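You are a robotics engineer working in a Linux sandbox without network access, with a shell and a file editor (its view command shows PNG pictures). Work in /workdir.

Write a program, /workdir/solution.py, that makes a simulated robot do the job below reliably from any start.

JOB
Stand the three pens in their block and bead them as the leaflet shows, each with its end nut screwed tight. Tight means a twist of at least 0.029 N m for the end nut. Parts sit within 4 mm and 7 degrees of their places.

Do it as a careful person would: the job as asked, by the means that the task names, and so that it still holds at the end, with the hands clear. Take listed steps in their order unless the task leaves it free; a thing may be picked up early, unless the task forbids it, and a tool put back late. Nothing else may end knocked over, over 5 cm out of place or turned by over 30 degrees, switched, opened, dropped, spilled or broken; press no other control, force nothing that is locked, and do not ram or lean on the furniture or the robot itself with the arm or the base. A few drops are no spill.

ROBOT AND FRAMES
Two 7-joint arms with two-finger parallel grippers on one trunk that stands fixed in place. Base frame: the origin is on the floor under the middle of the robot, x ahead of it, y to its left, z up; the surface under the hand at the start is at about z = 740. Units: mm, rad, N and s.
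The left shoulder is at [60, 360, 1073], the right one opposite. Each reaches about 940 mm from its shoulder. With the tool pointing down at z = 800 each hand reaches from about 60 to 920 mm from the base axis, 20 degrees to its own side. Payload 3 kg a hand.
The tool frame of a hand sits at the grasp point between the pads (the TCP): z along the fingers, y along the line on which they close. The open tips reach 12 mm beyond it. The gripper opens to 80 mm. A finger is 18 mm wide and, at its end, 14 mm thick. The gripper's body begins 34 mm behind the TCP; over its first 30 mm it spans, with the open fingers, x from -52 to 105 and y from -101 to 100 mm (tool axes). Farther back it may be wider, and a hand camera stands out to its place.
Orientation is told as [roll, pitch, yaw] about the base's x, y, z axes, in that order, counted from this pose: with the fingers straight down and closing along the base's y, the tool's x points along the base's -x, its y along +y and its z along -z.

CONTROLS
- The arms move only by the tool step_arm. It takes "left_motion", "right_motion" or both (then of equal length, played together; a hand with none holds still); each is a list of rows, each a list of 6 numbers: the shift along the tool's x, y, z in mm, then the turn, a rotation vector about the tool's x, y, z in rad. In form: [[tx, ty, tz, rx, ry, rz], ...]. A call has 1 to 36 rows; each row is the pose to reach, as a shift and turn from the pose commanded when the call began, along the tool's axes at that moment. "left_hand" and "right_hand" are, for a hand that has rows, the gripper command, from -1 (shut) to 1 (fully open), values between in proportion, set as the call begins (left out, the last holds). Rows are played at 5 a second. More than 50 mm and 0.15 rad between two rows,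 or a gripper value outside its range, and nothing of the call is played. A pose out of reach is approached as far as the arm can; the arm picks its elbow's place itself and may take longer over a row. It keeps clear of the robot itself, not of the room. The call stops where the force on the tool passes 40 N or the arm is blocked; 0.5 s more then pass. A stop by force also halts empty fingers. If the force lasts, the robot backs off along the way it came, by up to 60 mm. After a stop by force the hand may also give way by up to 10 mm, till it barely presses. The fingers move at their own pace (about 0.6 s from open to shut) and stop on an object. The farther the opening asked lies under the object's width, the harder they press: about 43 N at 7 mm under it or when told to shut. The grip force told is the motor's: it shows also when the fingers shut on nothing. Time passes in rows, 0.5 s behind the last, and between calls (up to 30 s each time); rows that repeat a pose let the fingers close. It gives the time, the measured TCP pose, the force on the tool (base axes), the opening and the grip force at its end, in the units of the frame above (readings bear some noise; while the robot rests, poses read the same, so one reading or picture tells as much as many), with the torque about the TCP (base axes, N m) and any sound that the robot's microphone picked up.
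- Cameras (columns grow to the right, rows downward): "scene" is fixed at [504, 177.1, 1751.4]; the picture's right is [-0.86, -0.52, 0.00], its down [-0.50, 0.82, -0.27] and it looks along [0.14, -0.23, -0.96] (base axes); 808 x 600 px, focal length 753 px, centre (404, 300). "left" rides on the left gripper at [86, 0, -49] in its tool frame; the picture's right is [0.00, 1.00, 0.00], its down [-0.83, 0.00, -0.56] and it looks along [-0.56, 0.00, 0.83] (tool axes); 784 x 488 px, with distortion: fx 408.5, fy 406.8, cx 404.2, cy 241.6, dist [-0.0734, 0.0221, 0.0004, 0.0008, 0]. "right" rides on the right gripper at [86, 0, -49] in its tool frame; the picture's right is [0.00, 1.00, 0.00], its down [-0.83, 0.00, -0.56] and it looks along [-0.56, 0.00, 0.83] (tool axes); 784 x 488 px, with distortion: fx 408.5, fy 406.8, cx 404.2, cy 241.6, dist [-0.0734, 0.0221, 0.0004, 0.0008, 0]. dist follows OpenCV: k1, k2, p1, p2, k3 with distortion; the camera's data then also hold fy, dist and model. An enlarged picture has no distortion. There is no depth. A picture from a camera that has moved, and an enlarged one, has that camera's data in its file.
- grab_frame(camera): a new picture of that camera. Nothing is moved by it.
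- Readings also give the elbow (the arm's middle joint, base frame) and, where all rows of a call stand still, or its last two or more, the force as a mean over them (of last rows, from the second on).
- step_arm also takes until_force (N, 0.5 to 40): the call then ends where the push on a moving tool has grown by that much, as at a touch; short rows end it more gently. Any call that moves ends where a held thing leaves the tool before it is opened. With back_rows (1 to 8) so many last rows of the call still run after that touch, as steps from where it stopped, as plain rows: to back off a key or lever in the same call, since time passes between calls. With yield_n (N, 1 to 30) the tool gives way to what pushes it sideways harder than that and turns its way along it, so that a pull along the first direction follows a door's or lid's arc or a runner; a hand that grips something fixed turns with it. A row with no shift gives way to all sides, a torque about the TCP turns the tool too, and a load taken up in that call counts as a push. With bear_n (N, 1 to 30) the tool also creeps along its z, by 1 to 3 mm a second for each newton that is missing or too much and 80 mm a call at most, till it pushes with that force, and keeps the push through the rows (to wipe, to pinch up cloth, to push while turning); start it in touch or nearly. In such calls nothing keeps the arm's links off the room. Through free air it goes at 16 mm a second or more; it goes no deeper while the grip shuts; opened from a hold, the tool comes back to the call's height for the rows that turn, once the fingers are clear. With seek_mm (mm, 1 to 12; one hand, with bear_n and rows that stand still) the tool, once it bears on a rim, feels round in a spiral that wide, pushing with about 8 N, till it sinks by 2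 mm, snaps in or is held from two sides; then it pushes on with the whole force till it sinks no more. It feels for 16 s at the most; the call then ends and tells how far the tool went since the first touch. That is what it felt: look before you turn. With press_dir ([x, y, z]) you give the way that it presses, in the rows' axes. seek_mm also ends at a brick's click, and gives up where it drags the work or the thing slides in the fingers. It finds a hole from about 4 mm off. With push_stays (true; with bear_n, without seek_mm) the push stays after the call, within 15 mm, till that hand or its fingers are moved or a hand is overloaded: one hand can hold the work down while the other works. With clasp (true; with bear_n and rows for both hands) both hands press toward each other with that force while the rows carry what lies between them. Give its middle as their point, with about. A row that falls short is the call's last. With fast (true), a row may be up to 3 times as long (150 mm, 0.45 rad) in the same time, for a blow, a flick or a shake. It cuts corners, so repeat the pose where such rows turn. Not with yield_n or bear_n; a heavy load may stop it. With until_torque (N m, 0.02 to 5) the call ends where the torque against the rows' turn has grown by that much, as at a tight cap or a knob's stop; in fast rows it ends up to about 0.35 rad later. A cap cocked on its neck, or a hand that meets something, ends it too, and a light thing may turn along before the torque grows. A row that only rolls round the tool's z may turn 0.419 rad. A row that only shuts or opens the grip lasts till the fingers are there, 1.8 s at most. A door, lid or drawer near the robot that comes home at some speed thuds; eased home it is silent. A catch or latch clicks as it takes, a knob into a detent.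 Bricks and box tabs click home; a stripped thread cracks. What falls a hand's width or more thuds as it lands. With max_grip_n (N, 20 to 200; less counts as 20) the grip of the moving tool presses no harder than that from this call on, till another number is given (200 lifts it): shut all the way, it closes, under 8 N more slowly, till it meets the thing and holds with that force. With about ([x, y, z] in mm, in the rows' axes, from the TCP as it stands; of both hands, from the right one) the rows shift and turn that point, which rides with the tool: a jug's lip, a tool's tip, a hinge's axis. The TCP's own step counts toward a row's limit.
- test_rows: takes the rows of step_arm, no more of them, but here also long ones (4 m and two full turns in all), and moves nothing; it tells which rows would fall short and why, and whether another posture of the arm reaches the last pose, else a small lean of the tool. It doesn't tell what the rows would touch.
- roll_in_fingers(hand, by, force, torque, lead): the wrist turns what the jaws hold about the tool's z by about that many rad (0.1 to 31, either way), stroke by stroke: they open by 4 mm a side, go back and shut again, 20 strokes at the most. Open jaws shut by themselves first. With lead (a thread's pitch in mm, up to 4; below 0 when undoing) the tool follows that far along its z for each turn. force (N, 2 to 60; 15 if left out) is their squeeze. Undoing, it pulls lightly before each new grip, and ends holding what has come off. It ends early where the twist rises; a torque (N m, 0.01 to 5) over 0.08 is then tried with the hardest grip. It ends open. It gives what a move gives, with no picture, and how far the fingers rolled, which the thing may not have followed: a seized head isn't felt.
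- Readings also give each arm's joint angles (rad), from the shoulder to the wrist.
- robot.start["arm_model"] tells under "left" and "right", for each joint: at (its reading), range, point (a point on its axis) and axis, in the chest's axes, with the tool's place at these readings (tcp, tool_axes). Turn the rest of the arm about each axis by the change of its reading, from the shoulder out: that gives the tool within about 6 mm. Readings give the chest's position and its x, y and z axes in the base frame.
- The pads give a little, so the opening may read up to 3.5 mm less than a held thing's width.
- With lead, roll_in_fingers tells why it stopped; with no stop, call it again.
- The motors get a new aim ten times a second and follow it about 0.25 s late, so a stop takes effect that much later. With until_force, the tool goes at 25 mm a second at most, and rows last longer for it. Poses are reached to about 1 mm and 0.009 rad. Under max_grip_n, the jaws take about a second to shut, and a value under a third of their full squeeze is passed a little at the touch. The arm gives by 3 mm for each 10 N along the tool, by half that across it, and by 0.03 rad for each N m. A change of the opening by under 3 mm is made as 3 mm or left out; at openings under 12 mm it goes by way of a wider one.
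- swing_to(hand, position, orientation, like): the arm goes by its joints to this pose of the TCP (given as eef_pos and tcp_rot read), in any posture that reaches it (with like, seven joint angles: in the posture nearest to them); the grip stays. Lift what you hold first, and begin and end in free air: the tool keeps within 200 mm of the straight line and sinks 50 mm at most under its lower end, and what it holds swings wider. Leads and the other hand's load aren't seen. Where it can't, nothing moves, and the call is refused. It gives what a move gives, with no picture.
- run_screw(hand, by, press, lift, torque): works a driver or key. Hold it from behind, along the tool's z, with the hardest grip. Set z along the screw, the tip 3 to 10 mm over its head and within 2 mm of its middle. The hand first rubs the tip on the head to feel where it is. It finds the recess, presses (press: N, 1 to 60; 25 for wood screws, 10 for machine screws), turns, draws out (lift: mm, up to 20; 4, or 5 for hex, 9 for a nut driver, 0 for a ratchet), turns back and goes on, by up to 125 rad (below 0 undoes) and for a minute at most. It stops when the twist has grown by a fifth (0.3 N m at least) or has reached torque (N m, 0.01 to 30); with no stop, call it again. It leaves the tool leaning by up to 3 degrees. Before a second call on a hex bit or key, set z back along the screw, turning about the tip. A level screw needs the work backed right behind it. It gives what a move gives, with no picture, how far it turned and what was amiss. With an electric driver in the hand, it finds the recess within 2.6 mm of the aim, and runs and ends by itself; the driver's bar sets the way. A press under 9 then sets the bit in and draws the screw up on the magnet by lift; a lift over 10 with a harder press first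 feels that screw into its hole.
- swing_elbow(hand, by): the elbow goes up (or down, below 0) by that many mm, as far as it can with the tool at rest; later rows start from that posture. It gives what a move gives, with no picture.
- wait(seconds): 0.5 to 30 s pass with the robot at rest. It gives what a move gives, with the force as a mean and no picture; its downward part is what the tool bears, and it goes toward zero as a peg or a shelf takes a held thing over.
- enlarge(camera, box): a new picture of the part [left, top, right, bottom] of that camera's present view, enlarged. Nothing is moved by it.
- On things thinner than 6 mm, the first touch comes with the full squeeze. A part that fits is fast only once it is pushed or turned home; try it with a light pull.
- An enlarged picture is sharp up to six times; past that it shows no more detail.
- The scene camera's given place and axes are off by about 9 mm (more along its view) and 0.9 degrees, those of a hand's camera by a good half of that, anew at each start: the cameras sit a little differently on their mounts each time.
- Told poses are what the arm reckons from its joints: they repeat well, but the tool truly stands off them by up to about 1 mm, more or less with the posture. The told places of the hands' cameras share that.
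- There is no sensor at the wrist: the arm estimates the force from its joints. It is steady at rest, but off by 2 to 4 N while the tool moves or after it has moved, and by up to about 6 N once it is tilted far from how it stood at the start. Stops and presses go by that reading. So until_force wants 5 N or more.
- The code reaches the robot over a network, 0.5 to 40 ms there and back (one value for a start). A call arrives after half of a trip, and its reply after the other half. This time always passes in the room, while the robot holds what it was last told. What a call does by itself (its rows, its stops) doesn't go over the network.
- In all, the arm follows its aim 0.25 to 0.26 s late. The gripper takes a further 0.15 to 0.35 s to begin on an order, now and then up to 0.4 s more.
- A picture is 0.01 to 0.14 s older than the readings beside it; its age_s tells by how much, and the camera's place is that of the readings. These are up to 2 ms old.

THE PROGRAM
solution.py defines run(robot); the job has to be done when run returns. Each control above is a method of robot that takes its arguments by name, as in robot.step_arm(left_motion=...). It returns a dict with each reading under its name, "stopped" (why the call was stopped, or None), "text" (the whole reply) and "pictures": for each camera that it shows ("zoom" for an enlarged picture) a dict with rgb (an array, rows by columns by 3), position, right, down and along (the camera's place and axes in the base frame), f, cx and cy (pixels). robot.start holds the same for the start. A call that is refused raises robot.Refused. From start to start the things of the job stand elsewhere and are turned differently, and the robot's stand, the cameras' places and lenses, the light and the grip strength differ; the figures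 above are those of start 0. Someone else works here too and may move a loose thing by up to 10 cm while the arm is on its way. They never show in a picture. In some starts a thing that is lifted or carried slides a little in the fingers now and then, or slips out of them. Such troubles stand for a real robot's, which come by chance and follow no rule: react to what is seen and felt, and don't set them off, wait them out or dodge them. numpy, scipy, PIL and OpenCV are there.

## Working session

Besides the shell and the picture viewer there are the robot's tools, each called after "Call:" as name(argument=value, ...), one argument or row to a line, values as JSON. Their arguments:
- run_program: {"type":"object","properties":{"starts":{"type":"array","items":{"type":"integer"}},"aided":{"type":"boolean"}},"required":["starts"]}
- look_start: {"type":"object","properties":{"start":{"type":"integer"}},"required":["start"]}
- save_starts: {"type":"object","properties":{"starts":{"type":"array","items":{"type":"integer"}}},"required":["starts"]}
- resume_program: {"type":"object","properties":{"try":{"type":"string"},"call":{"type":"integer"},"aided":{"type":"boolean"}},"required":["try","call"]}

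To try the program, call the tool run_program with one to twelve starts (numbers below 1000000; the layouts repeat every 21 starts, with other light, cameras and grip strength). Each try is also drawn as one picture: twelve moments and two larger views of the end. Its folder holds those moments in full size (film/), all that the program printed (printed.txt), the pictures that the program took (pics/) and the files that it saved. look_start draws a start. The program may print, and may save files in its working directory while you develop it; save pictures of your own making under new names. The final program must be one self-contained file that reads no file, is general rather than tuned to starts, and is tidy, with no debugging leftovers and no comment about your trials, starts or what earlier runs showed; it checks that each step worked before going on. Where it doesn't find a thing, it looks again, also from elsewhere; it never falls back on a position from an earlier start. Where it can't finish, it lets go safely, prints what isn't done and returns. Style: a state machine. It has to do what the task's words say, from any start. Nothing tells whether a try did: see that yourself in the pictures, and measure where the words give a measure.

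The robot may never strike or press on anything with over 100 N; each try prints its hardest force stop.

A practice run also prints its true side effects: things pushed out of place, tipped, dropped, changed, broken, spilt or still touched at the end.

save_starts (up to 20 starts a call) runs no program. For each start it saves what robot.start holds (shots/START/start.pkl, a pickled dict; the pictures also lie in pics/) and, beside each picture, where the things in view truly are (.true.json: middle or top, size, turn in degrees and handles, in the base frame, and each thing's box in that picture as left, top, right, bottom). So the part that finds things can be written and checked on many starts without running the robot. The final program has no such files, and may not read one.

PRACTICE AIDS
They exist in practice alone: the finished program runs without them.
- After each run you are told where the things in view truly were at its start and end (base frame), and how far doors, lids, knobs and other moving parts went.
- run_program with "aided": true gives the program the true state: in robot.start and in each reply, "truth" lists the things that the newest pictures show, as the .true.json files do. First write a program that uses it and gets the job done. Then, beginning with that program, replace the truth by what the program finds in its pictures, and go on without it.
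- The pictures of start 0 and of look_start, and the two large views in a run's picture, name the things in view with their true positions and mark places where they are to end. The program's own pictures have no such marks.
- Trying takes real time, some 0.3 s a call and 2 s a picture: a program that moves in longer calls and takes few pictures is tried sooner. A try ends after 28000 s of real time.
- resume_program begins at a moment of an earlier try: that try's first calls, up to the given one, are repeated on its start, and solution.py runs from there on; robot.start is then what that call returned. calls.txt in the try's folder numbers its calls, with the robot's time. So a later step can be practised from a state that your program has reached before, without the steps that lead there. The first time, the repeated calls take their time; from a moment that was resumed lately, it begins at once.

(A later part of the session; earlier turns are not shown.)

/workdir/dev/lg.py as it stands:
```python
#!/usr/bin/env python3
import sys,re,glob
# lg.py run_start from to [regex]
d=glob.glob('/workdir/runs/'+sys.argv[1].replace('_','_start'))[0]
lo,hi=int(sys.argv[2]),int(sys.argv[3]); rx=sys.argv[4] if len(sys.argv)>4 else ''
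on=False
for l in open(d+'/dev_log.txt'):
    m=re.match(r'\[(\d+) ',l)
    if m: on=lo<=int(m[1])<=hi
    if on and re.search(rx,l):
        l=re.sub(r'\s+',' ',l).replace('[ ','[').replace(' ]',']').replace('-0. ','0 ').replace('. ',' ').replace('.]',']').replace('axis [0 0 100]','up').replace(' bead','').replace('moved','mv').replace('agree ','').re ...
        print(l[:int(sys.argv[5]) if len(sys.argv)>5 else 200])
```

Call:
run_program(
  starts=[148,149,150,151,152,153,154,155,156,157,158,159],
  aided=true,
)

```text
start 148: the program ran to its end; ended at 1397 s after 995 calls; force stops 0; side effects: none; picture: runs/060_start148/film.png
truly, at the start (base frame, mm): pen block middle [734.0, 130.0, 763.0], turned -179.0 degrees; pink pen middle [664.0, 297.0, 759.0], turned -89.0 degrees; white round bead middle [620.0, -401.0, 750.0], turned 119.0 degrees; red diamond bead middle [712.0, -132.0, 758.0], turned -160.0 degrees; yellow round bead middle [785.0, -16.0, 750.0], turned 64.0 degrees; teal pen middle [666.0, 245.0, 759.0], turned -89.0 degrees; blue barrel bead middle [606.0, -266.0, 758.0], turned -72.0 degrees; white diamond bead middle [651.0, 46.0, 750.0], turned 147.0 degrees; green round bead middle [806.0, -68.0, 750.0], turned 139.0 degrees; black pen middle [663.0, 347.0, 759.0], turned -89.0 degrees; orange round bead middle [837.0, -379.0, 750.0], turned -173.0 degrees; purple barrel bead middle [828.0, -136.0, 750.0], turned 33.0 degrees; pink diamond bead middle [606.0, -220.0, 758.0], turned -103.0 degrees; end nut middle [654.0, -231.0, 756.0], turned -103.0 degrees; end nut middle [693.0, -197.0, 755.0], turned -130.0 degrees; end nut middle [692.0, -289.0, 756.0], turned -103.0 degrees
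truly, at the end (base frame, mm): pen block middle [649.0, 26.0, 763.0], turned -90.0 degrees; pink pen middle [650.0, 95.0, 822.0], turned -101.0 degrees; white round bead middle [650.0, 94.0, 840.0], turned 157.0 degrees; red diamond bead middle [650.0, 93.0, 860.0], turned 100.0 degrees; yellow round bead middle [650.0, 93.0, 880.0], turned -6.0 degrees; teal pen middle [649.0, 26.0, 822.0], turned -99.0 degrees; blue barrel bead middle [649.0, 25.0, 840.0], turned -12.0 degrees; white diamond bead middle [649.0, 25.0, 860.0], turned -18.0 degrees; green round bead middle [649.0, 25.0, 880.0], turned 96.0 degrees; black pen middle [651.0, -44.0, 822.0], turned -103.0 degrees; orange round bead middle [651.0, -45.0, 840.0], turned -146.0 degrees; purple barrel bead middle [653.0, -45.0, 860.0], turned 29.0 degrees; pink diamond bead middle [653.0, -45.0, 880.0], turned -94.0 degrees; end nut middle [649.0, 25.0, 898.0], turned -91.0 degrees; end nut middle [651.0, 93.0, 898.0], turned -70.0 degrees; end nut middle [654.0, -45.0, 898.0], turned -72.0 degrees
The black pen stands.
The teal pen stands.
The pink pen stands.
The white round bead is on the pink pen.
The blue barrel bead is on the teal pen.
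The orange round bead is on the black pen.
The red diamond bead is on the pink pen.
The white diamond bead is on the teal pen.
The purple barrel bead is on the black pen.
The yellow round bead is on the pink pen.
The green round bead is on the teal pen.
The pink diamond bead is on the black pen.
The steel nut is on the pink pen.
The steel nut is on the teal pen.
The steel nut is on the black pen.
The nut on the black pen is tight.
The nut on the teal pen is tight.
The nut on the pink pen is tight.
The three pens are beaded and their nuts are tight.

start 149: the program ran to its end; ended at 1406 s after 1004 calls; force stops 0; side effects: none; picture: runs/060_start149/film.png
truly, at the start (base frame, mm): pen block middle [740.0, 60.0, 763.0], turned -90.0 degrees; pink pen middle [716.0, 352.0, 759.0], turned -85.0 degrees; white round bead middle [616.0, -182.0, 750.0], turned -64.0 degrees; red diamond bead middle [640.0, -121.0, 750.0], turned -36.0 degrees; yellow round bead middle [842.0, -4.0, 750.0], turned -24.0 degrees; teal pen middle [720.0, 301.0, 759.0], turned -85.0 degrees; blue barrel bead middle [787.0, -376.0, 750.0], turned -138.0 degrees; white diamond bead middle [827.0, -75.0, 750.0], turned 94.0 degrees; green round bead middle [660.0, -35.0, 750.0], turned 77.0 degrees; black pen middle [712.0, 401.0, 759.0], turned -85.0 degrees; orange round bead middle [832.0, -399.0, 750.0], turned 154.0 degrees; purple barrel bead middle [601.0, -21.0, 750.0], turned -171.0 degrees; pink diamond bead middle [706.0, -240.0, 758.0], turned -88.0 degrees; end nut middle [756.0, -238.0, 756.0], turned -88.0 degrees; end nut middle [754.0, -190.0, 756.0], turned -88.0 degrees; end nut middle [800.0, -270.0, 754.0], turned -89.0 degrees
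truly, at the end (base frame, mm): pen block middle [683.0, 38.0, 763.0], turned -82.0 degrees; pink pen middle [673.0, 106.0, 822.0], turned -94.0 degrees; white round bead middle [673.0, 105.0, 840.0], turned -70.0 degrees; red diamond bead middle [672.0, 105.0, 860.0], turned -46.0 degrees; yellow round bead middle [672.0, 105.0, 880.0], turned 0.0 degrees; teal pen middle [685.0, 37.0, 822.0], turned -72.0 degrees; blue barrel bead middle [685.0, 36.0, 840.0], turned -98.0 degrees; white diamond bead middle [686.0, 36.0, 860.0], turned 111.0 degrees; green round bead middle [687.0, 36.0, 880.0], turned 109.0 degrees; black pen middle [694.0, -32.0, 822.0], turned -92.0 degrees; orange round bead middle [695.0, -32.0, 840.0], turned 176.0 degrees; purple barrel bead middle [694.0, -32.0, 860.0], turned -176.0 degrees; pink diamond bead middle [695.0, -32.0, 880.0], turned -63.0 degrees; end nut middle [687.0, 36.0, 898.0], turned -65.0 degrees; end nut middle [673.0, 105.0, 898.0], turned -93.0 degrees; end nut middle [695.0, -32.0, 898.0], turned -76.0 degrees
The black pen stands.
The teal pen stands.
The pink pen stands.
The white round bead is on the pink pen.
The blue barrel bead is on the teal pen.
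The orange round bead is on the black pen.
The red diamond bead is on the pink pen.
The white diamond bead is on the teal pen.
The purple barrel bead is on the black pen.
The yellow round bead is on the pink pen.
The green round bead is on the teal pen.
The pink diamond bead is on the black pen.
The steel nut is on the pink pen.
The steel nut is on the teal pen.
The steel nut is on the black pen.
The nut on the black pen is tight.
The nut on the teal pen is tight.
The nut on the pink pen is tight.
The three pens are beaded and their nuts are tight.

start 150: the program ran to its end; ended at 1512 s after 1134 calls; force stops 0; side effects: none; picture: runs/060_start150/film.png
truly, at the start (base frame, mm): pen block middle [747.0, 192.0, 763.0], turned 1.0 degrees; pink pen middle [848.0, 367.0, 759.0], turned -105.0 degrees; white round bead middle [600.0, -300.0, 750.0], turned 164.0 degrees; red diamond bead middle [849.0, 96.0, 750.0], turned 42.0 degrees; yellow round bead middle [789.0, 118.0, 750.0], turned -93.0 degrees; teal pen middle [835.0, 317.0, 759.0], turned -105.0 degrees; blue barrel bead middle [747.0, -288.0, 750.0], turned -35.0 degrees; white diamond bead middle [719.0, 82.0, 750.0], turned 144.0 degrees; green round bead middle [663.0, 34.0, 750.0], turned 23.0 degrees; black pen middle [861.0, 415.0, 759.0], turned -105.0 degrees; orange round bead middle [811.0, -273.0, 750.0], turned -52.0 degrees; purple barrel bead middle [835.0, 263.0, 750.0], turned 16.0 degrees; pink diamond bead middle [689.0, -148.0, 758.0], turned -85.0 degrees; end nut middle [739.0, -144.0, 756.0], turned -85.0 degrees; end nut middle [735.0, -96.0, 756.0], turned -85.0 degrees; end nut middle [762.0, -249.0, 746.0], turned -82.0 degrees
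truly, at the end (base frame, mm): pen block middle [614.0, -6.0, 763.0], turned -81.0 degrees; pink pen middle [604.0, 62.0, 822.0], turned -73.0 degrees; white round bead middle [604.0, 63.0, 840.0], turned -154.0 degrees; red diamond bead middle [604.0, 62.0, 860.0], turned 15.0 degrees; yellow round bead middle [604.0, 62.0, 880.0], turned -107.0 degrees; teal pen middle [616.0, -6.0, 822.0], turned -69.0 degrees; blue barrel bead middle [617.0, -6.0, 840.0], turned 8.0 degrees; white diamond bead middle [618.0, -6.0, 860.0], turned 137.0 degrees; green round bead middle [618.0, -6.0, 880.0], turned 156.0 degrees; black pen middle [627.0, -76.0, 822.0], turned -96.0 degrees; orange round bead middle [627.0, -76.0, 840.0], turned -33.0 degrees; purple barrel bead middle [627.0, -77.0, 860.0], turned 36.0 degrees; pink diamond bead middle [627.0, -77.0, 880.0], turned 163.0 degrees; end nut middle [619.0, -6.0, 898.0], turned -65.0 degrees; end nut middle [604.0, 61.0, 898.0], turned -69.0 degrees; end nut middle [628.0, -76.0, 898.0], turned 165.0 degrees
Setback in fetch: the steel nut is not where it was
The black pen stands.
The teal pen stands.
The pink pen stands.
The white round bead is on the pink pen.
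The blue barrel bead is on the teal pen.
The orange round bead is on the black pen.
The red diamond bead is on the pink pen.
The white diamond bead is on the teal pen.
The purple barrel bead is on the black pen.
Setback in thread: the yellow round bead does not go onto the rod
The yellow round bead is on the pink pen.
The green round bead is on the teal pen.
The pink diamond bead is on the black pen.
The steel nut is on the pink pen.
The steel nut is on the teal pen.
The steel nut is on the black pen.
The nut on the black pen is tight.
The nut on the teal pen is tight.
The nut on the pink pen is tight.
The three pens are beaded and their nuts are tight.

start 151: the program ran to its end; ended at 1407 s after 1037 calls; force stops 0; side effects: none; picture: runs/060_start151/film.png
truly, at the start (base frame, mm): pen block middle [643.0, 369.0, 763.0], turned -82.0 degrees; pink pen middle [823.0, 385.0, 759.0], turned -83.0 degrees; white round bead middle [638.0, -197.0, 750.0], turned -100.0 degrees; red diamond bead middle [650.0, 112.0, 750.0], turned -90.0 degrees; yellow round bead middle [887.0, 111.0, 750.0], turned 42.0 degrees; teal pen middle [830.0, 334.0, 759.0], turned -83.0 degrees; blue barrel bead middle [738.0, -227.0, 758.0], turned -177.0 degrees; white diamond bead middle [842.0, 30.0, 750.0], turned 64.0 degrees; green round bead middle [709.0, 137.0, 750.0], turned -116.0 degrees; black pen middle [817.0, 434.0, 759.0], turned -83.0 degrees; orange round bead middle [762.0, -283.0, 750.0], turned 116.0 degrees; purple barrel bead middle [716.0, 88.0, 750.0], turned -100.0 degrees; pink diamond bead middle [730.0, -169.0, 758.0], turned -90.0 degrees; end nut middle [780.0, -169.0, 756.0], turned -90.0 degrees; end nut middle [786.0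, -104.0, 754.0], turned -109.0 degrees; end nut middle [834.0, -203.0, 754.0], turned -77.0 degrees
truly, at the end (base frame, mm): pen block middle [648.0, -47.0, 763.0], turned -90.0 degrees; pink pen middle [649.0, 22.0, 822.0], turned -101.0 degrees; red diamond bead middle [649.0, 21.0, 860.0], turned -70.0 degrees; yellow round bead middle [649.0, 21.0, 880.0], turned -54.0 degrees; teal pen middle [649.0, -48.0, 822.0], turned -81.0 degrees; blue barrel bead middle [650.0, -48.0, 840.0], turned -108.0 degrees; white diamond bead middle [650.0, -48.0, 860.0], turned 110.0 degrees; green round bead middle [650.0, -49.0, 880.0], turned -52.0 degrees; black pen middle [647.0, -117.0, 822.0], turned -103.0 degrees; orange round bead middle [647.0, -117.0, 840.0], turned 92.0 degrees; purple barrel bead middle [647.0, -117.0, 860.0], turned -39.0 degrees; pink diamond bead middle [646.0, -117.0, 880.0], turned 146.0 degrees; end nut middle [650.0, -49.0, 898.0], turned -71.0 degrees; end nut middle [649.0, 21.0, 898.0], turned -48.0 degrees; end nut middle [647.0, -117.0, 898.0], turned -52.0 degrees; handle ring middle [790.0, -680.0, 790.0], turned -70.0 degrees
The black pen stands.
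The teal pen stands.
The pink pen stands.
The white round bead is on the pink pen.
The blue barrel bead is on the teal pen.
The orange round bead is on the black pen.
The red diamond bead is on the pink pen.
The white diamond bead is on the teal pen.
The purple barrel bead is on the black pen.
The yellow round bead is on the pink pen.
The green round bead is on the teal pen.
The pink diamond bead is on the black pen.
The steel nut is on the pink pen.
The steel nut is on the teal pen.
The steel nut is on the black pen.
The nut on the black pen is tight.
The nut on the teal pen is tight.
The nut on the pink pen is tight.
The three pens are beaded and their nuts are tight.

start 152: the program ran to its end; ended at 1353 s after 966 calls; force stops 0; side effects: none; picture: runs/060_start152/film.png
truly, at the start (base frame, mm): pen block middle [723.0, -42.0, 763.0], turned 176.0 degrees; pink pen middle [692.0, 288.0, 759.0], turned -101.0 degrees; white round bead middle [589.0, -339.0, 750.0], turned 76.0 degrees; red diamond bead middle [843.0, 64.0, 750.0], turned 0.0 degrees; yellow round bead middle [597.0, 89.0, 750.0], turned 91.0 degrees; teal pen middle [682.0, 238.0, 759.0], turned -101.0 degrees; blue barrel bead middle [753.0, -395.0, 750.0], turned 32.0 degrees; white diamond bead middle [799.0, 100.0, 750.0], turned -137.0 degrees; green round bead middle [727.0, 157.0, 750.0], turned 131.0 degrees; black pen middle [701.0, 337.0, 759.0], turned -101.0 degrees; orange round bead middle [846.0, -366.0, 750.0], turned 128.0 degrees; purple barrel bead middle [650.0, -113.0, 750.0], turned 30.0 degrees; pink diamond bead middle [588.0, -137.0, 750.0], turned -72.0 degrees; end nut middle [730.0, -269.0, 756.0], turned -90.0 degrees; end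 nut middle [753.0, -209.0, 754.0], turned -3.0 degrees; end nut middle [780.0, -317.0, 756.0], turned -90.0 degrees
truly, at the end (base frame, mm): pen block middle [648.0, 49.0, 763.0], turned 98.0 degrees; pink pen middle [658.0, -21.0, 822.0], turned -95.0 degrees; white round bead middle [659.0, -21.0, 840.0], turned 101.0 degrees; red diamond bead middle [659.0, -22.0, 860.0], turned -7.0 degrees; yellow round bead middle [659.0, -23.0, 880.0], turned 48.0 degrees; teal pen middle [649.0, 49.0, 822.0], turned -71.0 degrees; blue barrel bead middle [650.0, 49.0, 840.0], turned 70.0 degrees; white diamond bead middle [650.0, 49.0, 860.0], turned -133.0 degrees; green round bead middle [650.0, 49.0, 880.0], turned -136.0 degrees; black pen middle [639.0, 118.0, 822.0], turned -74.0 degrees; orange round bead middle [639.0, 118.0, 840.0], turned 172.0 degrees; purple barrel bead middle [640.0, 118.0, 860.0], turned -17.0 degrees; pink diamond bead middle [640.0, 118.0, 880.0], turned -60.0 degrees; end nut middle [651.0, 49.0, 898.0], turned -67.0 degrees; end nut middle [660.0, -23.0, 898.0], turned -63.0 degrees; end nut middle [640.0, 118.0, 898.0], turned -52.0 degrees
The pink pen stands.
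The teal pen stands.
The black pen stands.
The white round bead is on the pink pen.
The blue barrel bead is on the teal pen.
The orange round bead is on the black pen.
The red diamond bead is on the pink pen.
The white diamond bead is on the teal pen.
The purple barrel bead is on the black pen.
The yellow round bead is on the pink pen.
The green round bead is on the teal pen.
The pink diamond bead is on the black pen.
The steel nut is on the pink pen.
The steel nut is on the teal pen.
The steel nut is on the black pen.
The nut on the pink pen is tight.
The nut on the teal pen is tight.
The nut on the black pen is tight.
The three pens are beaded and their nuts are tight.

start 153: the program ran to its end; ended at 1323 s after 977 calls; force stops 0; side effects: none; picture: runs/060_start153/film.png
truly, at the start (base frame, mm): pen block middle [772.0, 139.0, 763.0], turned -169.0 degrees; pink pen middle [664.0, 311.0, 759.0], turned -84.0 degrees; white round bead middle [680.0, -267.0, 758.0], turned -90.0 degrees; red diamond bead middle [610.0, 129.0, 750.0], turned 34.0 degrees; yellow round bead middle [650.0, -59.0, 750.0], turned 149.0 degrees; teal pen middle [669.0, 260.0, 759.0], turned -84.0 degrees; blue barrel bead middle [680.0, -398.0, 750.0], turned 47.0 degrees; white diamond bead middle [853.0, 24.0, 750.0], turned 46.0 degrees; green round bead middle [765.0, 43.0, 750.0], turned 157.0 degrees; black pen middle [658.0, 361.0, 759.0], turned -84.0 degrees; orange round bead middle [897.0, -266.0, 750.0], turned 19.0 degrees; purple barrel bead middle [735.0, -102.0, 758.0], turned 178.0 degrees; pink diamond bead middle [593.0, -213.0, 750.0], turned 69.0 degrees; end nut middle [730.0, -219.0, 756.0], turned -90.0 degrees; end nut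 middle [730.0, -171.0, 756.0], turned -90.0 degrees; end nut middle [780.0, -267.0, 756.0], turned -90.0 degrees
truly, at the end (base frame, mm): pen block middle [650.0, 26.0, 763.0], turned -83.0 degrees; pink pen middle [642.0, 95.0, 822.0], turned -96.0 degrees; red diamond bead middle [642.0, 94.0, 860.0], turned -81.0 degrees; yellow round bead middle [642.0, 94.0, 880.0], turned 172.0 degrees; teal pen middle [651.0, 27.0, 822.0], turned -71.0 degrees; blue barrel bead middle [652.0, 27.0, 840.0], turned 99.0 degrees; white diamond bead middle [653.0, 28.0, 860.0], turned 55.0 degrees; green round bead middle [653.0, 28.0, 880.0], turned 91.0 degrees; black pen middle [659.0, -45.0, 822.0], turned -95.0 degrees; orange round bead middle [659.0, -46.0, 840.0], turned 0.0 degrees; purple barrel bead middle [658.0, -47.0, 860.0], turned 100.0 degrees; pink diamond bead middle [658.0, -47.0, 880.0], turned 78.0 degrees; end nut middle [653.0, 28.0, 898.0], turned -70.0 degrees; end nut middle [658.0, -47.0, 898.0], turned -60.0 degrees; pen rest middle [636.0, 307.0, 749.0], turned 6.0 degrees; handle ring middle [740.0, -730.0, 790.0], turned -70.0 degrees
The black pen stands.
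The teal pen stands.
The pink pen stands.
The white round bead is on the pink pen.
The blue barrel bead is on the teal pen.
The orange round bead is on the black pen.
The red diamond bead is on the pink pen.
The white diamond bead is on the teal pen.
The purple barrel bead is on the black pen.
The yellow round bead is on the pink pen.
The green round bead is on the teal pen.
The pink diamond bead is on the black pen.
The steel nut is on the pink pen.
The steel nut is on the teal pen.
The steel nut is on the black pen.
The nut on the black pen is tight.
The nut on the teal pen is tight.
The nut on the pink pen is tight.
The three pens are beaded and their nuts are tight.

start 154: the program ran to its end; ended at 1389 s after 1012 calls; force stops 0; side effects: none; picture: runs/060_start154/film.png
truly, at the start (base frame, mm): pen block middle [764.0, 200.0, 763.0], turned -58.0 degrees; pink pen middle [768.0, 419.0, 759.0], turned -89.0 degrees; white round bead middle [599.0, -138.0, 750.0], turned -55.0 degrees; red diamond bead middle [604.0, -13.0, 750.0], turned -69.0 degrees; yellow round bead middle [597.0, 51.0, 750.0], turned -63.0 degrees; teal pen middle [769.0, 368.0, 759.0], turned -89.0 degrees; blue barrel bead middle [816.0, -272.0, 750.0], turned 15.0 degrees; white diamond bead middle [622.0, 159.0, 750.0], turned -107.0 degrees; green round bead middle [613.0, 205.0, 750.0], turned 173.0 degrees; black pen middle [768.0, 469.0, 759.0], turned -89.0 degrees; orange round bead middle [658.0, -258.0, 750.0], turned 137.0 degrees; purple barrel bead middle [576.0, 120.0, 750.0], turned 124.0 degrees; pink diamond bead middle [652.0, -120.0, 758.0], turned 63.0 degrees; end nut middle [725.0, -137.0, 756.0], turned -97.0 degrees; end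 nut middle [717.0, -45.0, 754.0], turned -10.0 degrees; end nut middle [769.0, -190.0, 756.0], turned -97.0 degrees
truly, at the end (base frame, mm): pen block middle [636.0, 38.0, 763.0], turned -97.0 degrees; pink pen middle [646.0, 108.0, 822.0], turned -86.0 degrees; white round bead middle [647.0, 108.0, 840.0], turned -77.0 degrees; red diamond bead middle [648.0, 108.0, 860.0], turned -40.0 degrees; yellow round bead middle [648.0, 108.0, 880.0], turned 159.0 degrees; teal pen middle [637.0, 37.0, 822.0], turned -86.0 degrees; blue barrel bead middle [638.0, 37.0, 840.0], turned 55.0 degrees; white diamond bead middle [639.0, 36.0, 860.0], turned -162.0 degrees; green round bead middle [639.0, 36.0, 880.0], turned -140.0 degrees; black pen middle [628.0, -32.0, 822.0], turned -108.0 degrees; orange round bead middle [628.0, -33.0, 840.0], turned 149.0 degrees; purple barrel bead middle [628.0, -33.0, 860.0], turned 116.0 degrees; pink diamond bead middle [629.0, -33.0, 880.0], turned -29.0 degrees; end nut middle [649.0, 108.0, 898.0], turned -58.0 degrees; end nut middle [629.0, -33.0, 898.0], turned -70.0 degrees; end nut middle [639.0, 35.0, 898.0], turned -69.0 degrees
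The black pen stands.
The teal pen stands.
The pink pen stands.
The white round bead is on the pink pen.
The blue barrel bead is on the teal pen.
The orange round bead is on the black pen.
The red diamond bead is on the pink pen.
The white diamond bead is on the teal pen.
The purple barrel bead is on the black pen.
The yellow round bead is on the pink pen.
The green round bead is on the teal pen.
The pink diamond bead is on the black pen.
The steel nut is on the pink pen.
The steel nut is on the teal pen.
The steel nut is on the black pen.
The nut on the black pen is tight.
The nut on the teal pen is tight.
The nut on the pink pen is tight.
The three pens are beaded and their nuts are tight.

start 155: the program ran to its end; ended at 1698 s after 1264 calls; force stops 0; side effects: none; picture: runs/060_start155/film.png
truly, at the start (base frame, mm): pen block middle [604.0, 134.0, 763.0], turned -87.0 degrees; pink pen middle [722.0, 443.0, 759.0], turned -97.0 degrees; white round bead middle [704.0, -245.0, 750.0], turned 24.0 degrees; red diamond bead middle [775.0, 85.0, 750.0], turned 83.0 degrees; yellow round bead middle [788.0, 143.0, 750.0], turned 9.0 degrees; teal pen middle [716.0, 392.0, 759.0], turned -97.0 degrees; blue barrel bead middle [724.0, -230.0, 750.0], turned -117.0 degrees; white diamond bead middle [739.0, -36.0, 758.0], turned 17.0 degrees; green round bead middle [769.0, 333.0, 750.0], turned -127.0 degrees; black pen middle [728.0, 493.0, 759.0], turned -97.0 degrees; orange round bead middle [649.0, -232.0, 750.0], turned 95.0 degrees; purple barrel bead middle [705.0, 178.0, 750.0], turned 51.0 degrees; pink diamond bead middle [689.0, -125.0, 758.0], turned 0.0 degrees; end nut middle [730.0, -119.0, 756.0], turned -90.0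 degrees; end nut middle [730.0, -71.0, 756.0], turned -90.0 degrees; end nut middle [795.0, -168.0, 754.0], turned -121.0 degrees
truly, at the end (base frame, mm): pen block middle [602.0, 28.0, 763.0], turned -98.0 degrees; pink pen middle [613.0, 97.0, 822.0], turned 94.0 degrees; white round bead middle [613.0, 96.0, 840.0], turned 30.0 degrees; red diamond bead middle [614.0, 96.0, 860.0], turned -151.0 degrees; yellow round bead middle [614.0, 96.0, 880.0], turned 15.0 degrees; teal pen middle [600.0, 28.0, 822.0], turned -110.0 degrees; blue barrel bead middle [599.0, 27.0, 840.0], turned -131.0 degrees; white diamond bead middle [599.0, 27.0, 860.0], turned -50.0 degrees; green round bead middle [598.0, 27.0, 880.0], turned -154.0 degrees; black pen middle [591.0, -42.0, 822.0], turned -110.0 degrees; orange round bead middle [591.0, -42.0, 840.0], turned 91.0 degrees; purple barrel bead middle [591.0, -42.0, 860.0], turned 129.0 degrees; pink diamond bead middle [591.0, -43.0, 880.0], turned -139.0 degrees; end nut middle [598.0, 28.0, 898.0], turned -37.0 degrees; end nut middle [615.0, 96.0, 898.0], turned -71.0 degrees; end nut middle [591.0, -42.0, 898.0], turned -21.0 degrees
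The black pen stands.
The teal pen stands.
Setback in insert: the left arm did not get to [690. 406. 806.]: stopped in row 3 (left hand): the held thing left the tool; the commanded pose is now the measured one
The pink pen stands.
The white round bead is on the pink pen.
The blue barrel bead is on the teal pen.
Setback in thread: the orange round bead does not go onto the rod
The orange round bead is on the black pen.
The red diamond bead is on the pink pen.
The white diamond bead is on the teal pen.
The purple barrel bead is on the black pen.
The yellow round bead is on the pink pen.
The green round bead is on the teal pen.
The pink diamond bead is on the black pen.
The steel nut is on the pink pen.
Setback in thread: the right arm did not get to [655.  -9. 935.]: stopped in row 7 (right hand): the held thing left the tool; the commanded pose is now the measured one
The steel nut is on the teal pen.
The steel nut is on the black pen.
The nut on the black pen is tight.
The nut on the teal pen is tight.
The nut on the pink pen is tight.
The three pens are beaded and their nuts are tight.

start 156: the program ran to its end; ended at 934 s after 758 calls; force stops 0; side effects: none; picture: runs/060_start156/film.png
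truly, at the start (base frame, mm): pen block middle [757.0, 73.0, 763.0], turned -87.0 degrees; pink pen middle [682.0, 346.0, 759.0], turned -92.0 degrees; white round bead middle [728.0, -334.0, 750.0], turned 53.0 degrees; red diamond bead middle [689.0, -55.0, 750.0], turned 179.0 degrees; yellow round bead middle [675.0, 138.0, 750.0], turned 169.0 degrees; teal pen middle [680.0, 295.0, 759.0], turned -92.0 degrees; blue barrel bead middle [780.0, -350.0, 750.0], turned -86.0 degrees; white diamond bead middle [638.0, -64.0, 750.0], turned -47.0 degrees; green round bead middle [849.0, 98.0, 750.0], turned -74.0 degrees; black pen middle [684.0, 396.0, 759.0], turned -92.0 degrees; orange round bead middle [791.0, -196.0, 750.0], turned 142.0 degrees; purple barrel bead middle [584.0, 50.0, 750.0], turned -169.0 degrees; pink diamond bead middle [603.0, -269.0, 758.0], turned -27.0 degrees; end nut middle [664.0, -252.0, 756.0], turned -82.0 degrees; end nut middle [592.0, -160.0, 754.0], turned -135.0 degrees; end nut middle [736.0, -294.0, 754.0], turned -97.0 degrees
truly, at the end (base frame, mm): pen block middle [672.0, 37.0, 763.0], turned -82.0 degrees; pink pen middle [682.0, 347.0, 759.0], turned -92.0 degrees; white round bead middle [728.0, -334.0, 750.0], turned 53.0 degrees; red diamond bead middle [767.0, -140.0, 750.0], turned 178.0 degrees; yellow round bead middle [666.0, 200.0, 750.0], turned 169.0 degrees; teal pen middle [680.0, 295.0, 759.0], turned -92.0 degrees; blue barrel bead middle [780.0, -350.0, 750.0], turned -86.0 degrees; white diamond bead middle [786.0, -260.0, 750.0], turned -47.0 degrees; green round bead middle [744.0, 99.0, 750.0], turned 167.0 degrees; black pen middle [657.0, 368.0, 751.0], turned -101.0 degrees; orange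 round bead middle [791.0, -196.0, 750.0], turned 142.0 degrees; purple barrel bead middle [584.0, 50.0, 750.0], turned -169.0 degrees; pink diamond bead middle [604.0, -269.0, 758.0], turned -27.0 degrees; end nut middle [665.0, -252.0, 756.0], turned -82.0 degrees; end nut middle [643.0, -377.0, 748.0], turned -57.0 degrees; end nut middle [704.0, -378.0, 748.0], turned -66.0 degrees
Setback in insert: the left arm did not get to [739. 393. 885.]: stopped in row 3 (left hand): the held thing left the tool; the commanded pose is now the measured one
Not found: the black pen
Not found: the black pen
Not found: the black pen
Not found: the black pen
Not found: the black pen
Not found: the black pen
Not found: the black pen
Not found: the black pen
Not done: the pink pen does not stand; the teal pen does not stand; the black pen does not stand

start 157: the program ran to its end; ended at 1405 s after 1052 calls; force stops 0; side effects: none; picture: runs/060_start157/film.png
truly, at the start (base frame, mm): pen block middle [703.0, 149.0, 763.0], turned -1.0 degrees; pink pen middle [721.0, 377.0, 759.0], turned -81.0 degrees; white round bead middle [608.0, -182.0, 750.0], turned -77.0 degrees; red diamond bead middle [598.0, 61.0, 750.0], turned 144.0 degrees; yellow round bead middle [694.0, 75.0, 750.0], turned -117.0 degrees; teal pen middle [730.0, 327.0, 759.0], turned -80.0 degrees; blue barrel bead middle [817.0, -204.0, 758.0], turned -86.0 degrees; white diamond bead middle [716.0, -21.0, 758.0], turned 35.0 degrees; green round bead middle [742.0, 250.0, 750.0], turned 14.0 degrees; black pen middle [713.0, 427.0, 759.0], turned -81.0 degrees; orange round bead middle [736.0, -308.0, 750.0], turned 74.0 degrees; purple barrel bead middle [815.0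, 46.0, 750.0], turned -117.0 degrees; pink diamond bead middle [621.0, -102.0, 750.0], turned -77.0 degrees; end nut middle [742.0, -136.0, 756.0], turned -89.0 degrees; end nut middle [740.0, -88.0, 756.0], turned -89.0 degrees; end nut middle [843.0, -177.0, 747.0], turned 85.0 degrees
truly, at the end (base frame, mm): pen block middle [613.0, 49.0, 763.0], turned -82.0 degrees; pink pen middle [604.0, 118.0, 822.0], turned -93.0 degrees; white round bead middle [604.0, 117.0, 840.0], turned -45.0 degrees; red diamond bead middle [604.0, 117.0, 860.0], turned -18.0 degrees; yellow round bead middle [605.0, 117.0, 880.0], turned 17.0 degrees; teal pen middle [614.0, 48.0, 822.0], turned -71.0 degrees; blue barrel bead middle [614.0, 48.0, 840.0], turned -46.0 degrees; white diamond bead middle [615.0, 47.0, 860.0], turned -104.0 degrees; green round bead middle [615.0, 46.0, 880.0], turned 3.0 degrees; black pen middle [623.0, -21.0, 822.0], turned -94.0 degrees; orange round bead middle [623.0, -20.0, 840.0], turned 101.0 degrees; purple barrel bead middle [623.0, -20.0, 860.0], turned -95.0 degrees; pink diamond bead middle [623.0, -20.0, 880.0], turned -121.0 degrees; end nut middle [616.0, 46.0, 898.0], turned -62.0 degrees; end nut middle [605.0, 116.0, 898.0], turned -93.0 degrees; end nut middle [623.0, -21.0, 898.0], turned -45.0 degrees
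The black pen stands.
The teal pen stands.
The pink pen stands.
The white round bead is on the pink pen.
The blue barrel bead is on the teal pen.
The orange round bead is on the black pen.
The red diamond bead is on the pink pen.
The white diamond bead is on the teal pen.
The purple barrel bead is on the black pen.
The yellow round bead is on the pink pen.
The green round bead is on the teal pen.
The pink diamond bead is on the black pen.
The steel nut is on the pink pen.
The steel nut is on the teal pen.
The steel nut is on the black pen.
The nut on the black pen is tight.
The nut on the teal pen is tight.
The nut on the pink pen is tight.
The three pens are beaded and their nuts are tight.

start 158: the program ran to its end; ended at 1430 s after 1055 calls; force stops 0; side effects: none; picture: runs/060_start158/film.png
truly, at the start (base frame, mm): pen block middle [640.0, 16.0, 763.0], turned -112.0 degrees; pink pen middle [831.0, 250.0, 759.0], turned -120.0 degrees; white round bead middle [664.0, -304.0, 750.0], turned -23.0 degrees; red diamond bead middle [746.0, -20.0, 750.0], turned -65.0 degrees; yellow round bead middle [756.0, 83.0, 750.0], turned -108.0 degrees; teal pen middle [805.0, 206.0, 759.0], turned -120.0 degrees; blue barrel bead middle [638.0, -419.0, 750.0], turned 54.0 degrees; white diamond bead middle [859.0, -95.0, 750.0], turned 121.0 degrees; green round bead middle [805.0, -37.0, 750.0], turned -97.0 degrees; black pen middle [856.0, 293.0, 759.0], turned -120.0 degrees; orange round bead middle [616.0, -335.0, 750.0], turned -42.0 degrees; purple barrel bead middle [739.0, -151.0, 758.0], turned 38.0 degrees; pink diamond bead middle [747.0, -270.0, 758.0], turned -96.0 degrees; end nut middle [797.0, -275.0, 756.0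], turned -96.0 degrees; end nut middle [802.0, -227.0, 756.0], turned -96.0 degrees; end nut middle [842.0, -328.0, 756.0], turned -96.0 degrees
truly, at the end (base frame, mm): pen block middle [646.0, 25.0, 763.0], turned -82.0 degrees; pink pen middle [638.0, 95.0, 822.0], turned -94.0 degrees; white round bead middle [638.0, 95.0, 840.0], turned 0.0 degrees; red diamond bead middle [639.0, 95.0, 860.0], turned -177.0 degrees; yellow round bead middle [639.0, 95.0, 880.0], turned -119.0 degrees; teal pen middle [648.0, 25.0, 822.0], turned -72.0 degrees; blue barrel bead middle [649.0, 25.0, 840.0], turned 81.0 degrees; white diamond bead middle [650.0, 25.0, 860.0], turned 64.0 degrees; green round bead middle [651.0, 25.0, 880.0], turned -32.0 degrees; black pen middle [656.0, -44.0, 822.0], turned -95.0 degrees; orange round bead middle [655.0, -43.0, 840.0], turned -15.0 degrees; purple barrel bead middle [655.0, -43.0, 860.0], turned -28.0 degrees; pink diamond bead middle [655.0, -43.0, 880.0], turned -86.0 degrees; end nut middle [651.0, 25.0, 898.0], turned -66.0 degrees; end nut middle [640.0, 95.0, 898.0], turned -88.0 degrees; end nut middle [655.0, -43.0, 898.0], turned -71.0 degrees
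The black pen stands.
The teal pen stands.
The pink pen stands.
Setback in thread: the white round bead does not go onto the rod
Setback in fetch: the white round bead is not where it was
The white round bead is on the pink pen.
The blue barrel bead is on the teal pen.
The orange round bead is on the black pen.
The red diamond bead is on the pink pen.
The white diamond bead is on the teal pen.
The purple barrel bead is on the black pen.
The yellow round bead is on the pink pen.
The green round bead is on the teal pen.
The pink diamond bead is on the black pen.
The steel nut is on the pink pen.
The steel nut is on the teal pen.
The steel nut is on the black pen.
The nut on the black pen is tight.
The nut on the teal pen is tight.
The nut on the pink pen is tight.
The three pens are beaded and their nuts are tight.

start 159: the program ran to its end; ended at 1646 s after 1234 calls; force stops 0; side effects: none; picture: runs/060_start159/film.png
truly, at the start (base frame, mm): pen block middle [705.0, 110.0, 763.0], turned 120.0 degrees; pink pen middle [759.0, 333.0, 759.0], turned -105.0 degrees; white round bead middle [628.0, -113.0, 750.0], turned 173.0 degrees; red diamond bead middle [817.0, 205.0, 750.0], turned 51.0 degrees; yellow round bead middle [791.0, -46.0, 750.0], turned -95.0 degrees; teal pen middle [745.0, 283.0, 759.0], turned -105.0 degrees; blue barrel bead middle [811.0, -339.0, 750.0], turned -60.0 degrees; white diamond bead middle [592.0, -36.0, 750.0], turned -102.0 degrees; green round bead middle [808.0, -161.0, 758.0], turned -71.0 degrees; black pen middle [772.0, 381.0, 759.0], turned -105.0 degrees; orange round bead middle [624.0, -288.0, 750.0], turned -66.0 degrees; purple barrel bead middle [590.0, 36.0, 750.0], turned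 161.0 degrees; pink diamond bead middle [689.0, -221.0, 758.0], turned -91.0 degrees; end nut middle [739.0, -222.0, 756.0], turned -91.0 degrees; end nut middle [741.0, -174.0, 756.0], turned -91.0 degrees; end nut middle [761.0, -269.0, 754.0], turned 34.0 degrees
truly, at the end (base frame, mm): pen block middle [683.0, 25.0, 763.0], turned 98.0 degrees; pink pen middle [695.0, -45.0, 822.0], turned -116.0 degrees; white round bead middle [695.0, -44.0, 840.0], turned -175.0 degrees; red diamond bead middle [696.0, -45.0, 860.0], turned 32.0 degrees; yellow round bead middle [697.0, -45.0, 880.0], turned -80.0 degrees; teal pen middle [685.0, 26.0, 822.0], turned 132.0 degrees; blue barrel bead middle [685.0, 26.0, 840.0], turned -24.0 degrees; white diamond bead middle [686.0, 26.0, 860.0], turned -71.0 degrees; green round bead middle [686.0, 26.0, 880.0], turned -34.0 degrees; black pen middle [675.0, 95.0, 822.0], turned -70.0 degrees; orange round bead middle [675.0, 95.0, 840.0], turned -19.0 degrees; purple barrel bead middle [675.0, 95.0, 860.0], turned -176.0 degrees; pink diamond bead middle [676.0, 96.0, 880.0], turned -83.0 degrees; end nut middle [687.0, 26.0, 898.0], turned -75.0 degrees; end nut middle [698.0, -45.0, 898.0], turned -137.0 degrees; end nut middle [676.0, 95.0, 898.0], turned -46.0 degrees
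Setback in insert: the left arm was stopped in its swing: stopped (left hand): the held thing left the tool; the commanded pose is now the measured one
The pink pen stands.
Setback in insert: the left arm did not get to [708. 341. 806.]: stopped in row 3 (left hand): the held thing left the tool; the commanded pose is now the measured one
Setback in insert: the left arm did not get to [645. 320. 885.]: stopped in row 3 (left hand): the held thing left the tool; the commanded pose is now the measured one
The teal pen stands.
The black pen stands.
The white round bead is on the pink pen.
The blue barrel bead is on the teal pen.
The orange round bead is on the black pen.
The red diamond bead is on the pink pen.
The white diamond bead is on the teal pen.
The purple barrel bead is on the black pen.
The yellow round bead is on the pink pen.
The green round bead is on the teal pen.
The pink diamond bead is on the black pen.
The steel nut is on the pink pen.
The steel nut is on the teal pen.
The steel nut is on the black pen.
The nut on the pink pen is tight.
The nut on the teal pen is tight.
The nut on the black pen is tight.
The three pens are beaded and their nuts are tight.
```

```bash
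cd /workdir; ls runs/060_start156/pics | wc -l; python3 dev/lg.py 060_156 380 520 "loc|SETBACK|survey|fit|fetch" 150 | tail -24; ls runs/060_start156/states | sort -n | tail -12 | tr '\n' ' '
```

```text
464
[418 520s] SETBACK the left arm did not get to [739 393 885]: stopped in row 3 (left hand): the held thing left the tool; the commanded pose is now th
[426 531s] survey 
[442 549s] fit 6 [660.5 -228.5 740] mv [-1.5 -0.5 0] az -81.5 share 0.87 
[442 549s] fit 6 [652.6 347.5 740] mv [0.6 -0.5 0] az -92.1 share 0.87 
[446 555s] fit 2 [672.1 37.2 739.6] mv [1.1 -0.8 -0.4] az -82.1 share 0.70 
[446 555s] loc 2 [672.1 37.2 762.8] mv [-1.9 -0.8 -0.4] up 0.95 | pen block err [0.1 0.2 -0.2] t 0 
[450 559s] loc 2 [680.9 346.2 759.5] mv [1.5 1 5.7] axis [99.9 -3.8 -0.3] 0.69 | pink pen err [-1.1 -0.8 0.5] t 90 
[450 559s] loc 2 [637 347.9 759.2] mv [4.5 -2.8 6.1] axis [-99.9 3.6 -1.3] 0.38 | black pen err [-20 -20.1 8.2] t 90 
[454 563s] loc 2 [679.1 295.5 759] mv [1.7 0.3 5] axis [99.9 -3.8 -0] 0.73 | teal pen err [-0.9 0.5 0] t 90 
[454 563s] loc 2 [629.7 297.2 759.1] mv [-0.9 -3.1 3.5] axis [-99.9 3.2 2.1] 0.38 | teal pen err [-50.3 2.2 0.1] t 90 
[467 579s] loc 2 [685 346.2 759.1] mv [-20.6 -19.2 -4.3] axis [99.9 -4 -0.7] 0.66 | pink pen err [3 -0.8 0.1] t 90 
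[467 579s] loc 2 [657 367.8 751.6] mv [-2.7 -5.7 -8.8] axis [-98.1 18.9 -5] 0.62 | black pen err [0 -0.2 0.6] t 90 
[467 579s] survey 
[484 600s] fit 6 [660.7 -228.6 740] mv [-1.3 -0.6 0] az -81.6 share 0.82 
[484 600s] fit 6 [652.8 347.4 740] mv [0.8 -0.6 0] az -92.2 share 0.90 
[489 607s] fit 2 [672 37.2 739.7] mv [1 1.2 -0.3] az -82.0 share 0.72 
[489 607s] loc 2 [672 37.2 762.9] mv [-2 1.2 -0.3] up 0.96 | pen block err [0 0.2 -0.1] t 0 
[493 611s] loc 2 [686.3 346.3 759.7] mv [8.9 1 -4.4] axis [99.9 -3.6 0.2] 0.64 | pink pen err [4.3 -0.7 0.7] t 90 
[493 611s] loc 2 [648.5 361 769.9] mv [16 5.6 -9.1] axis [-97.4 10.1 20.4] 0.38 | black pen err [-8.5 -7 18.9] t 90 
[497 616s] loc 2 [679.8 294.7 758.7] mv [4.5 2.4 -2.8] axis [99.8 -4.9 -3.5] 0.68 | teal pen err [-0.2 -0.3 -0.3] t 90 
[497 616s] loc 2 [627.2 297.2 763] mv [-1.8 -1.6 -9.3] axis [-99.3 3.8 11.3] 0.37 | teal pen err [-52.8 2.2 4] t 90 
[510 631s] loc 2 [687.5 346.3 759.6] mv [-20.1 -19.2 -4.2] axis [99.9 -3.9 -0.3] 0.65 | pink pen err [5.5 -0.7 0.6] t 90 
[510 631s] loc 2 [663.4 368.2 747.2] mv [1.9 -3.9 -20.5] axis [-98.4 17 5] 0.57 | black pen err [6.4 0.2 -3.8] t 90 
[510 631s] survey 
405_lift.pkl 408_insert.pkl 418_recover.pkl 426_survey.pkl 467_survey.pkl 510_survey.pkl 550_survey.pkl 592_survey.pkl 632_survey.pkl 675_survey.pkl 715_survey.pkl 757_finish.pkl 
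```

```bash
cd /workdir; ls; cat build.sh; cat dev/resume.txt 2>/dev/null; grep -n "def " src/g_job.py
```

```text
__pycache__
build.sh
dev
pics
runs
shots
solution.py
src
start0
view
#!/bin/bash
cd /workdir
if [ "$1" = final ]; then cat src/*.py > solution.py; else cat src/*.py dev/z_dev.py > solution.py; fi
python3 -m py_compile solution.py && wc -l solution.py
18:    def __init__(self, robot):
27:    def run(self, state):
38:    def use(self, arm):
43:    def study(self, points, distance, margin, tilts=(0, 15, -12), azimuths=None):
49:    def fit_block(self, views):
57:    def measure_block(self):
70:    def identify_parts(self, spot, wanted, sightings):
90:    def search(self, parts, share_of, radius):
111:    def find_hole(self, views, p, R):
124:    def identify_pen(self, pen, centre, azimuth):
141:    def sight(self, pen, views, count, pieces):
151:    def shows_on(self, pen, layer, views):
157:    def review(self, pen):
169:    def agreement_of(self, thing, arm):
173:    def in_hand(self, grasp):
182:    def check_hold(self, grasp):
194:    def check_width(self, arm, thing, width):
200:    def carry(self, grasp, p, R):
216:    def lower(self, grasp, p, R):
226:    def put_back(self, arm):
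236:    def put_down(self, arm):
241:    def grip_barrel(self, pen):
261:    def slide_block(self, arm, shift):
269:    def let_go(self, arm):
281:    def survey(self):
295:    def find_fixtures(self):
317:    def calibrate(self):
337:    def find_pens(self):
360:    def find_parts(self):
373:    def miss(self, what):
378:    def choose(self):
400:    def errand_for(self, thing, *others):
419:    def first_to_move(self, things):
424:    def errand(self, grasp, purpose):
430:    def prise(self):
451:    def fetch(self):
479:    def lift(self):
494:    def set_down(self):
512:    def insert(self):
554:    def thread(self):
592:    def drag_block(self):
600:    def draw_block(self):
607:    def hold_pen(self):
612:    def tighten(self):
649:    def check_all(self):
657:    def recover(self):
665:    def finish(self):
682:def run(robot):
```

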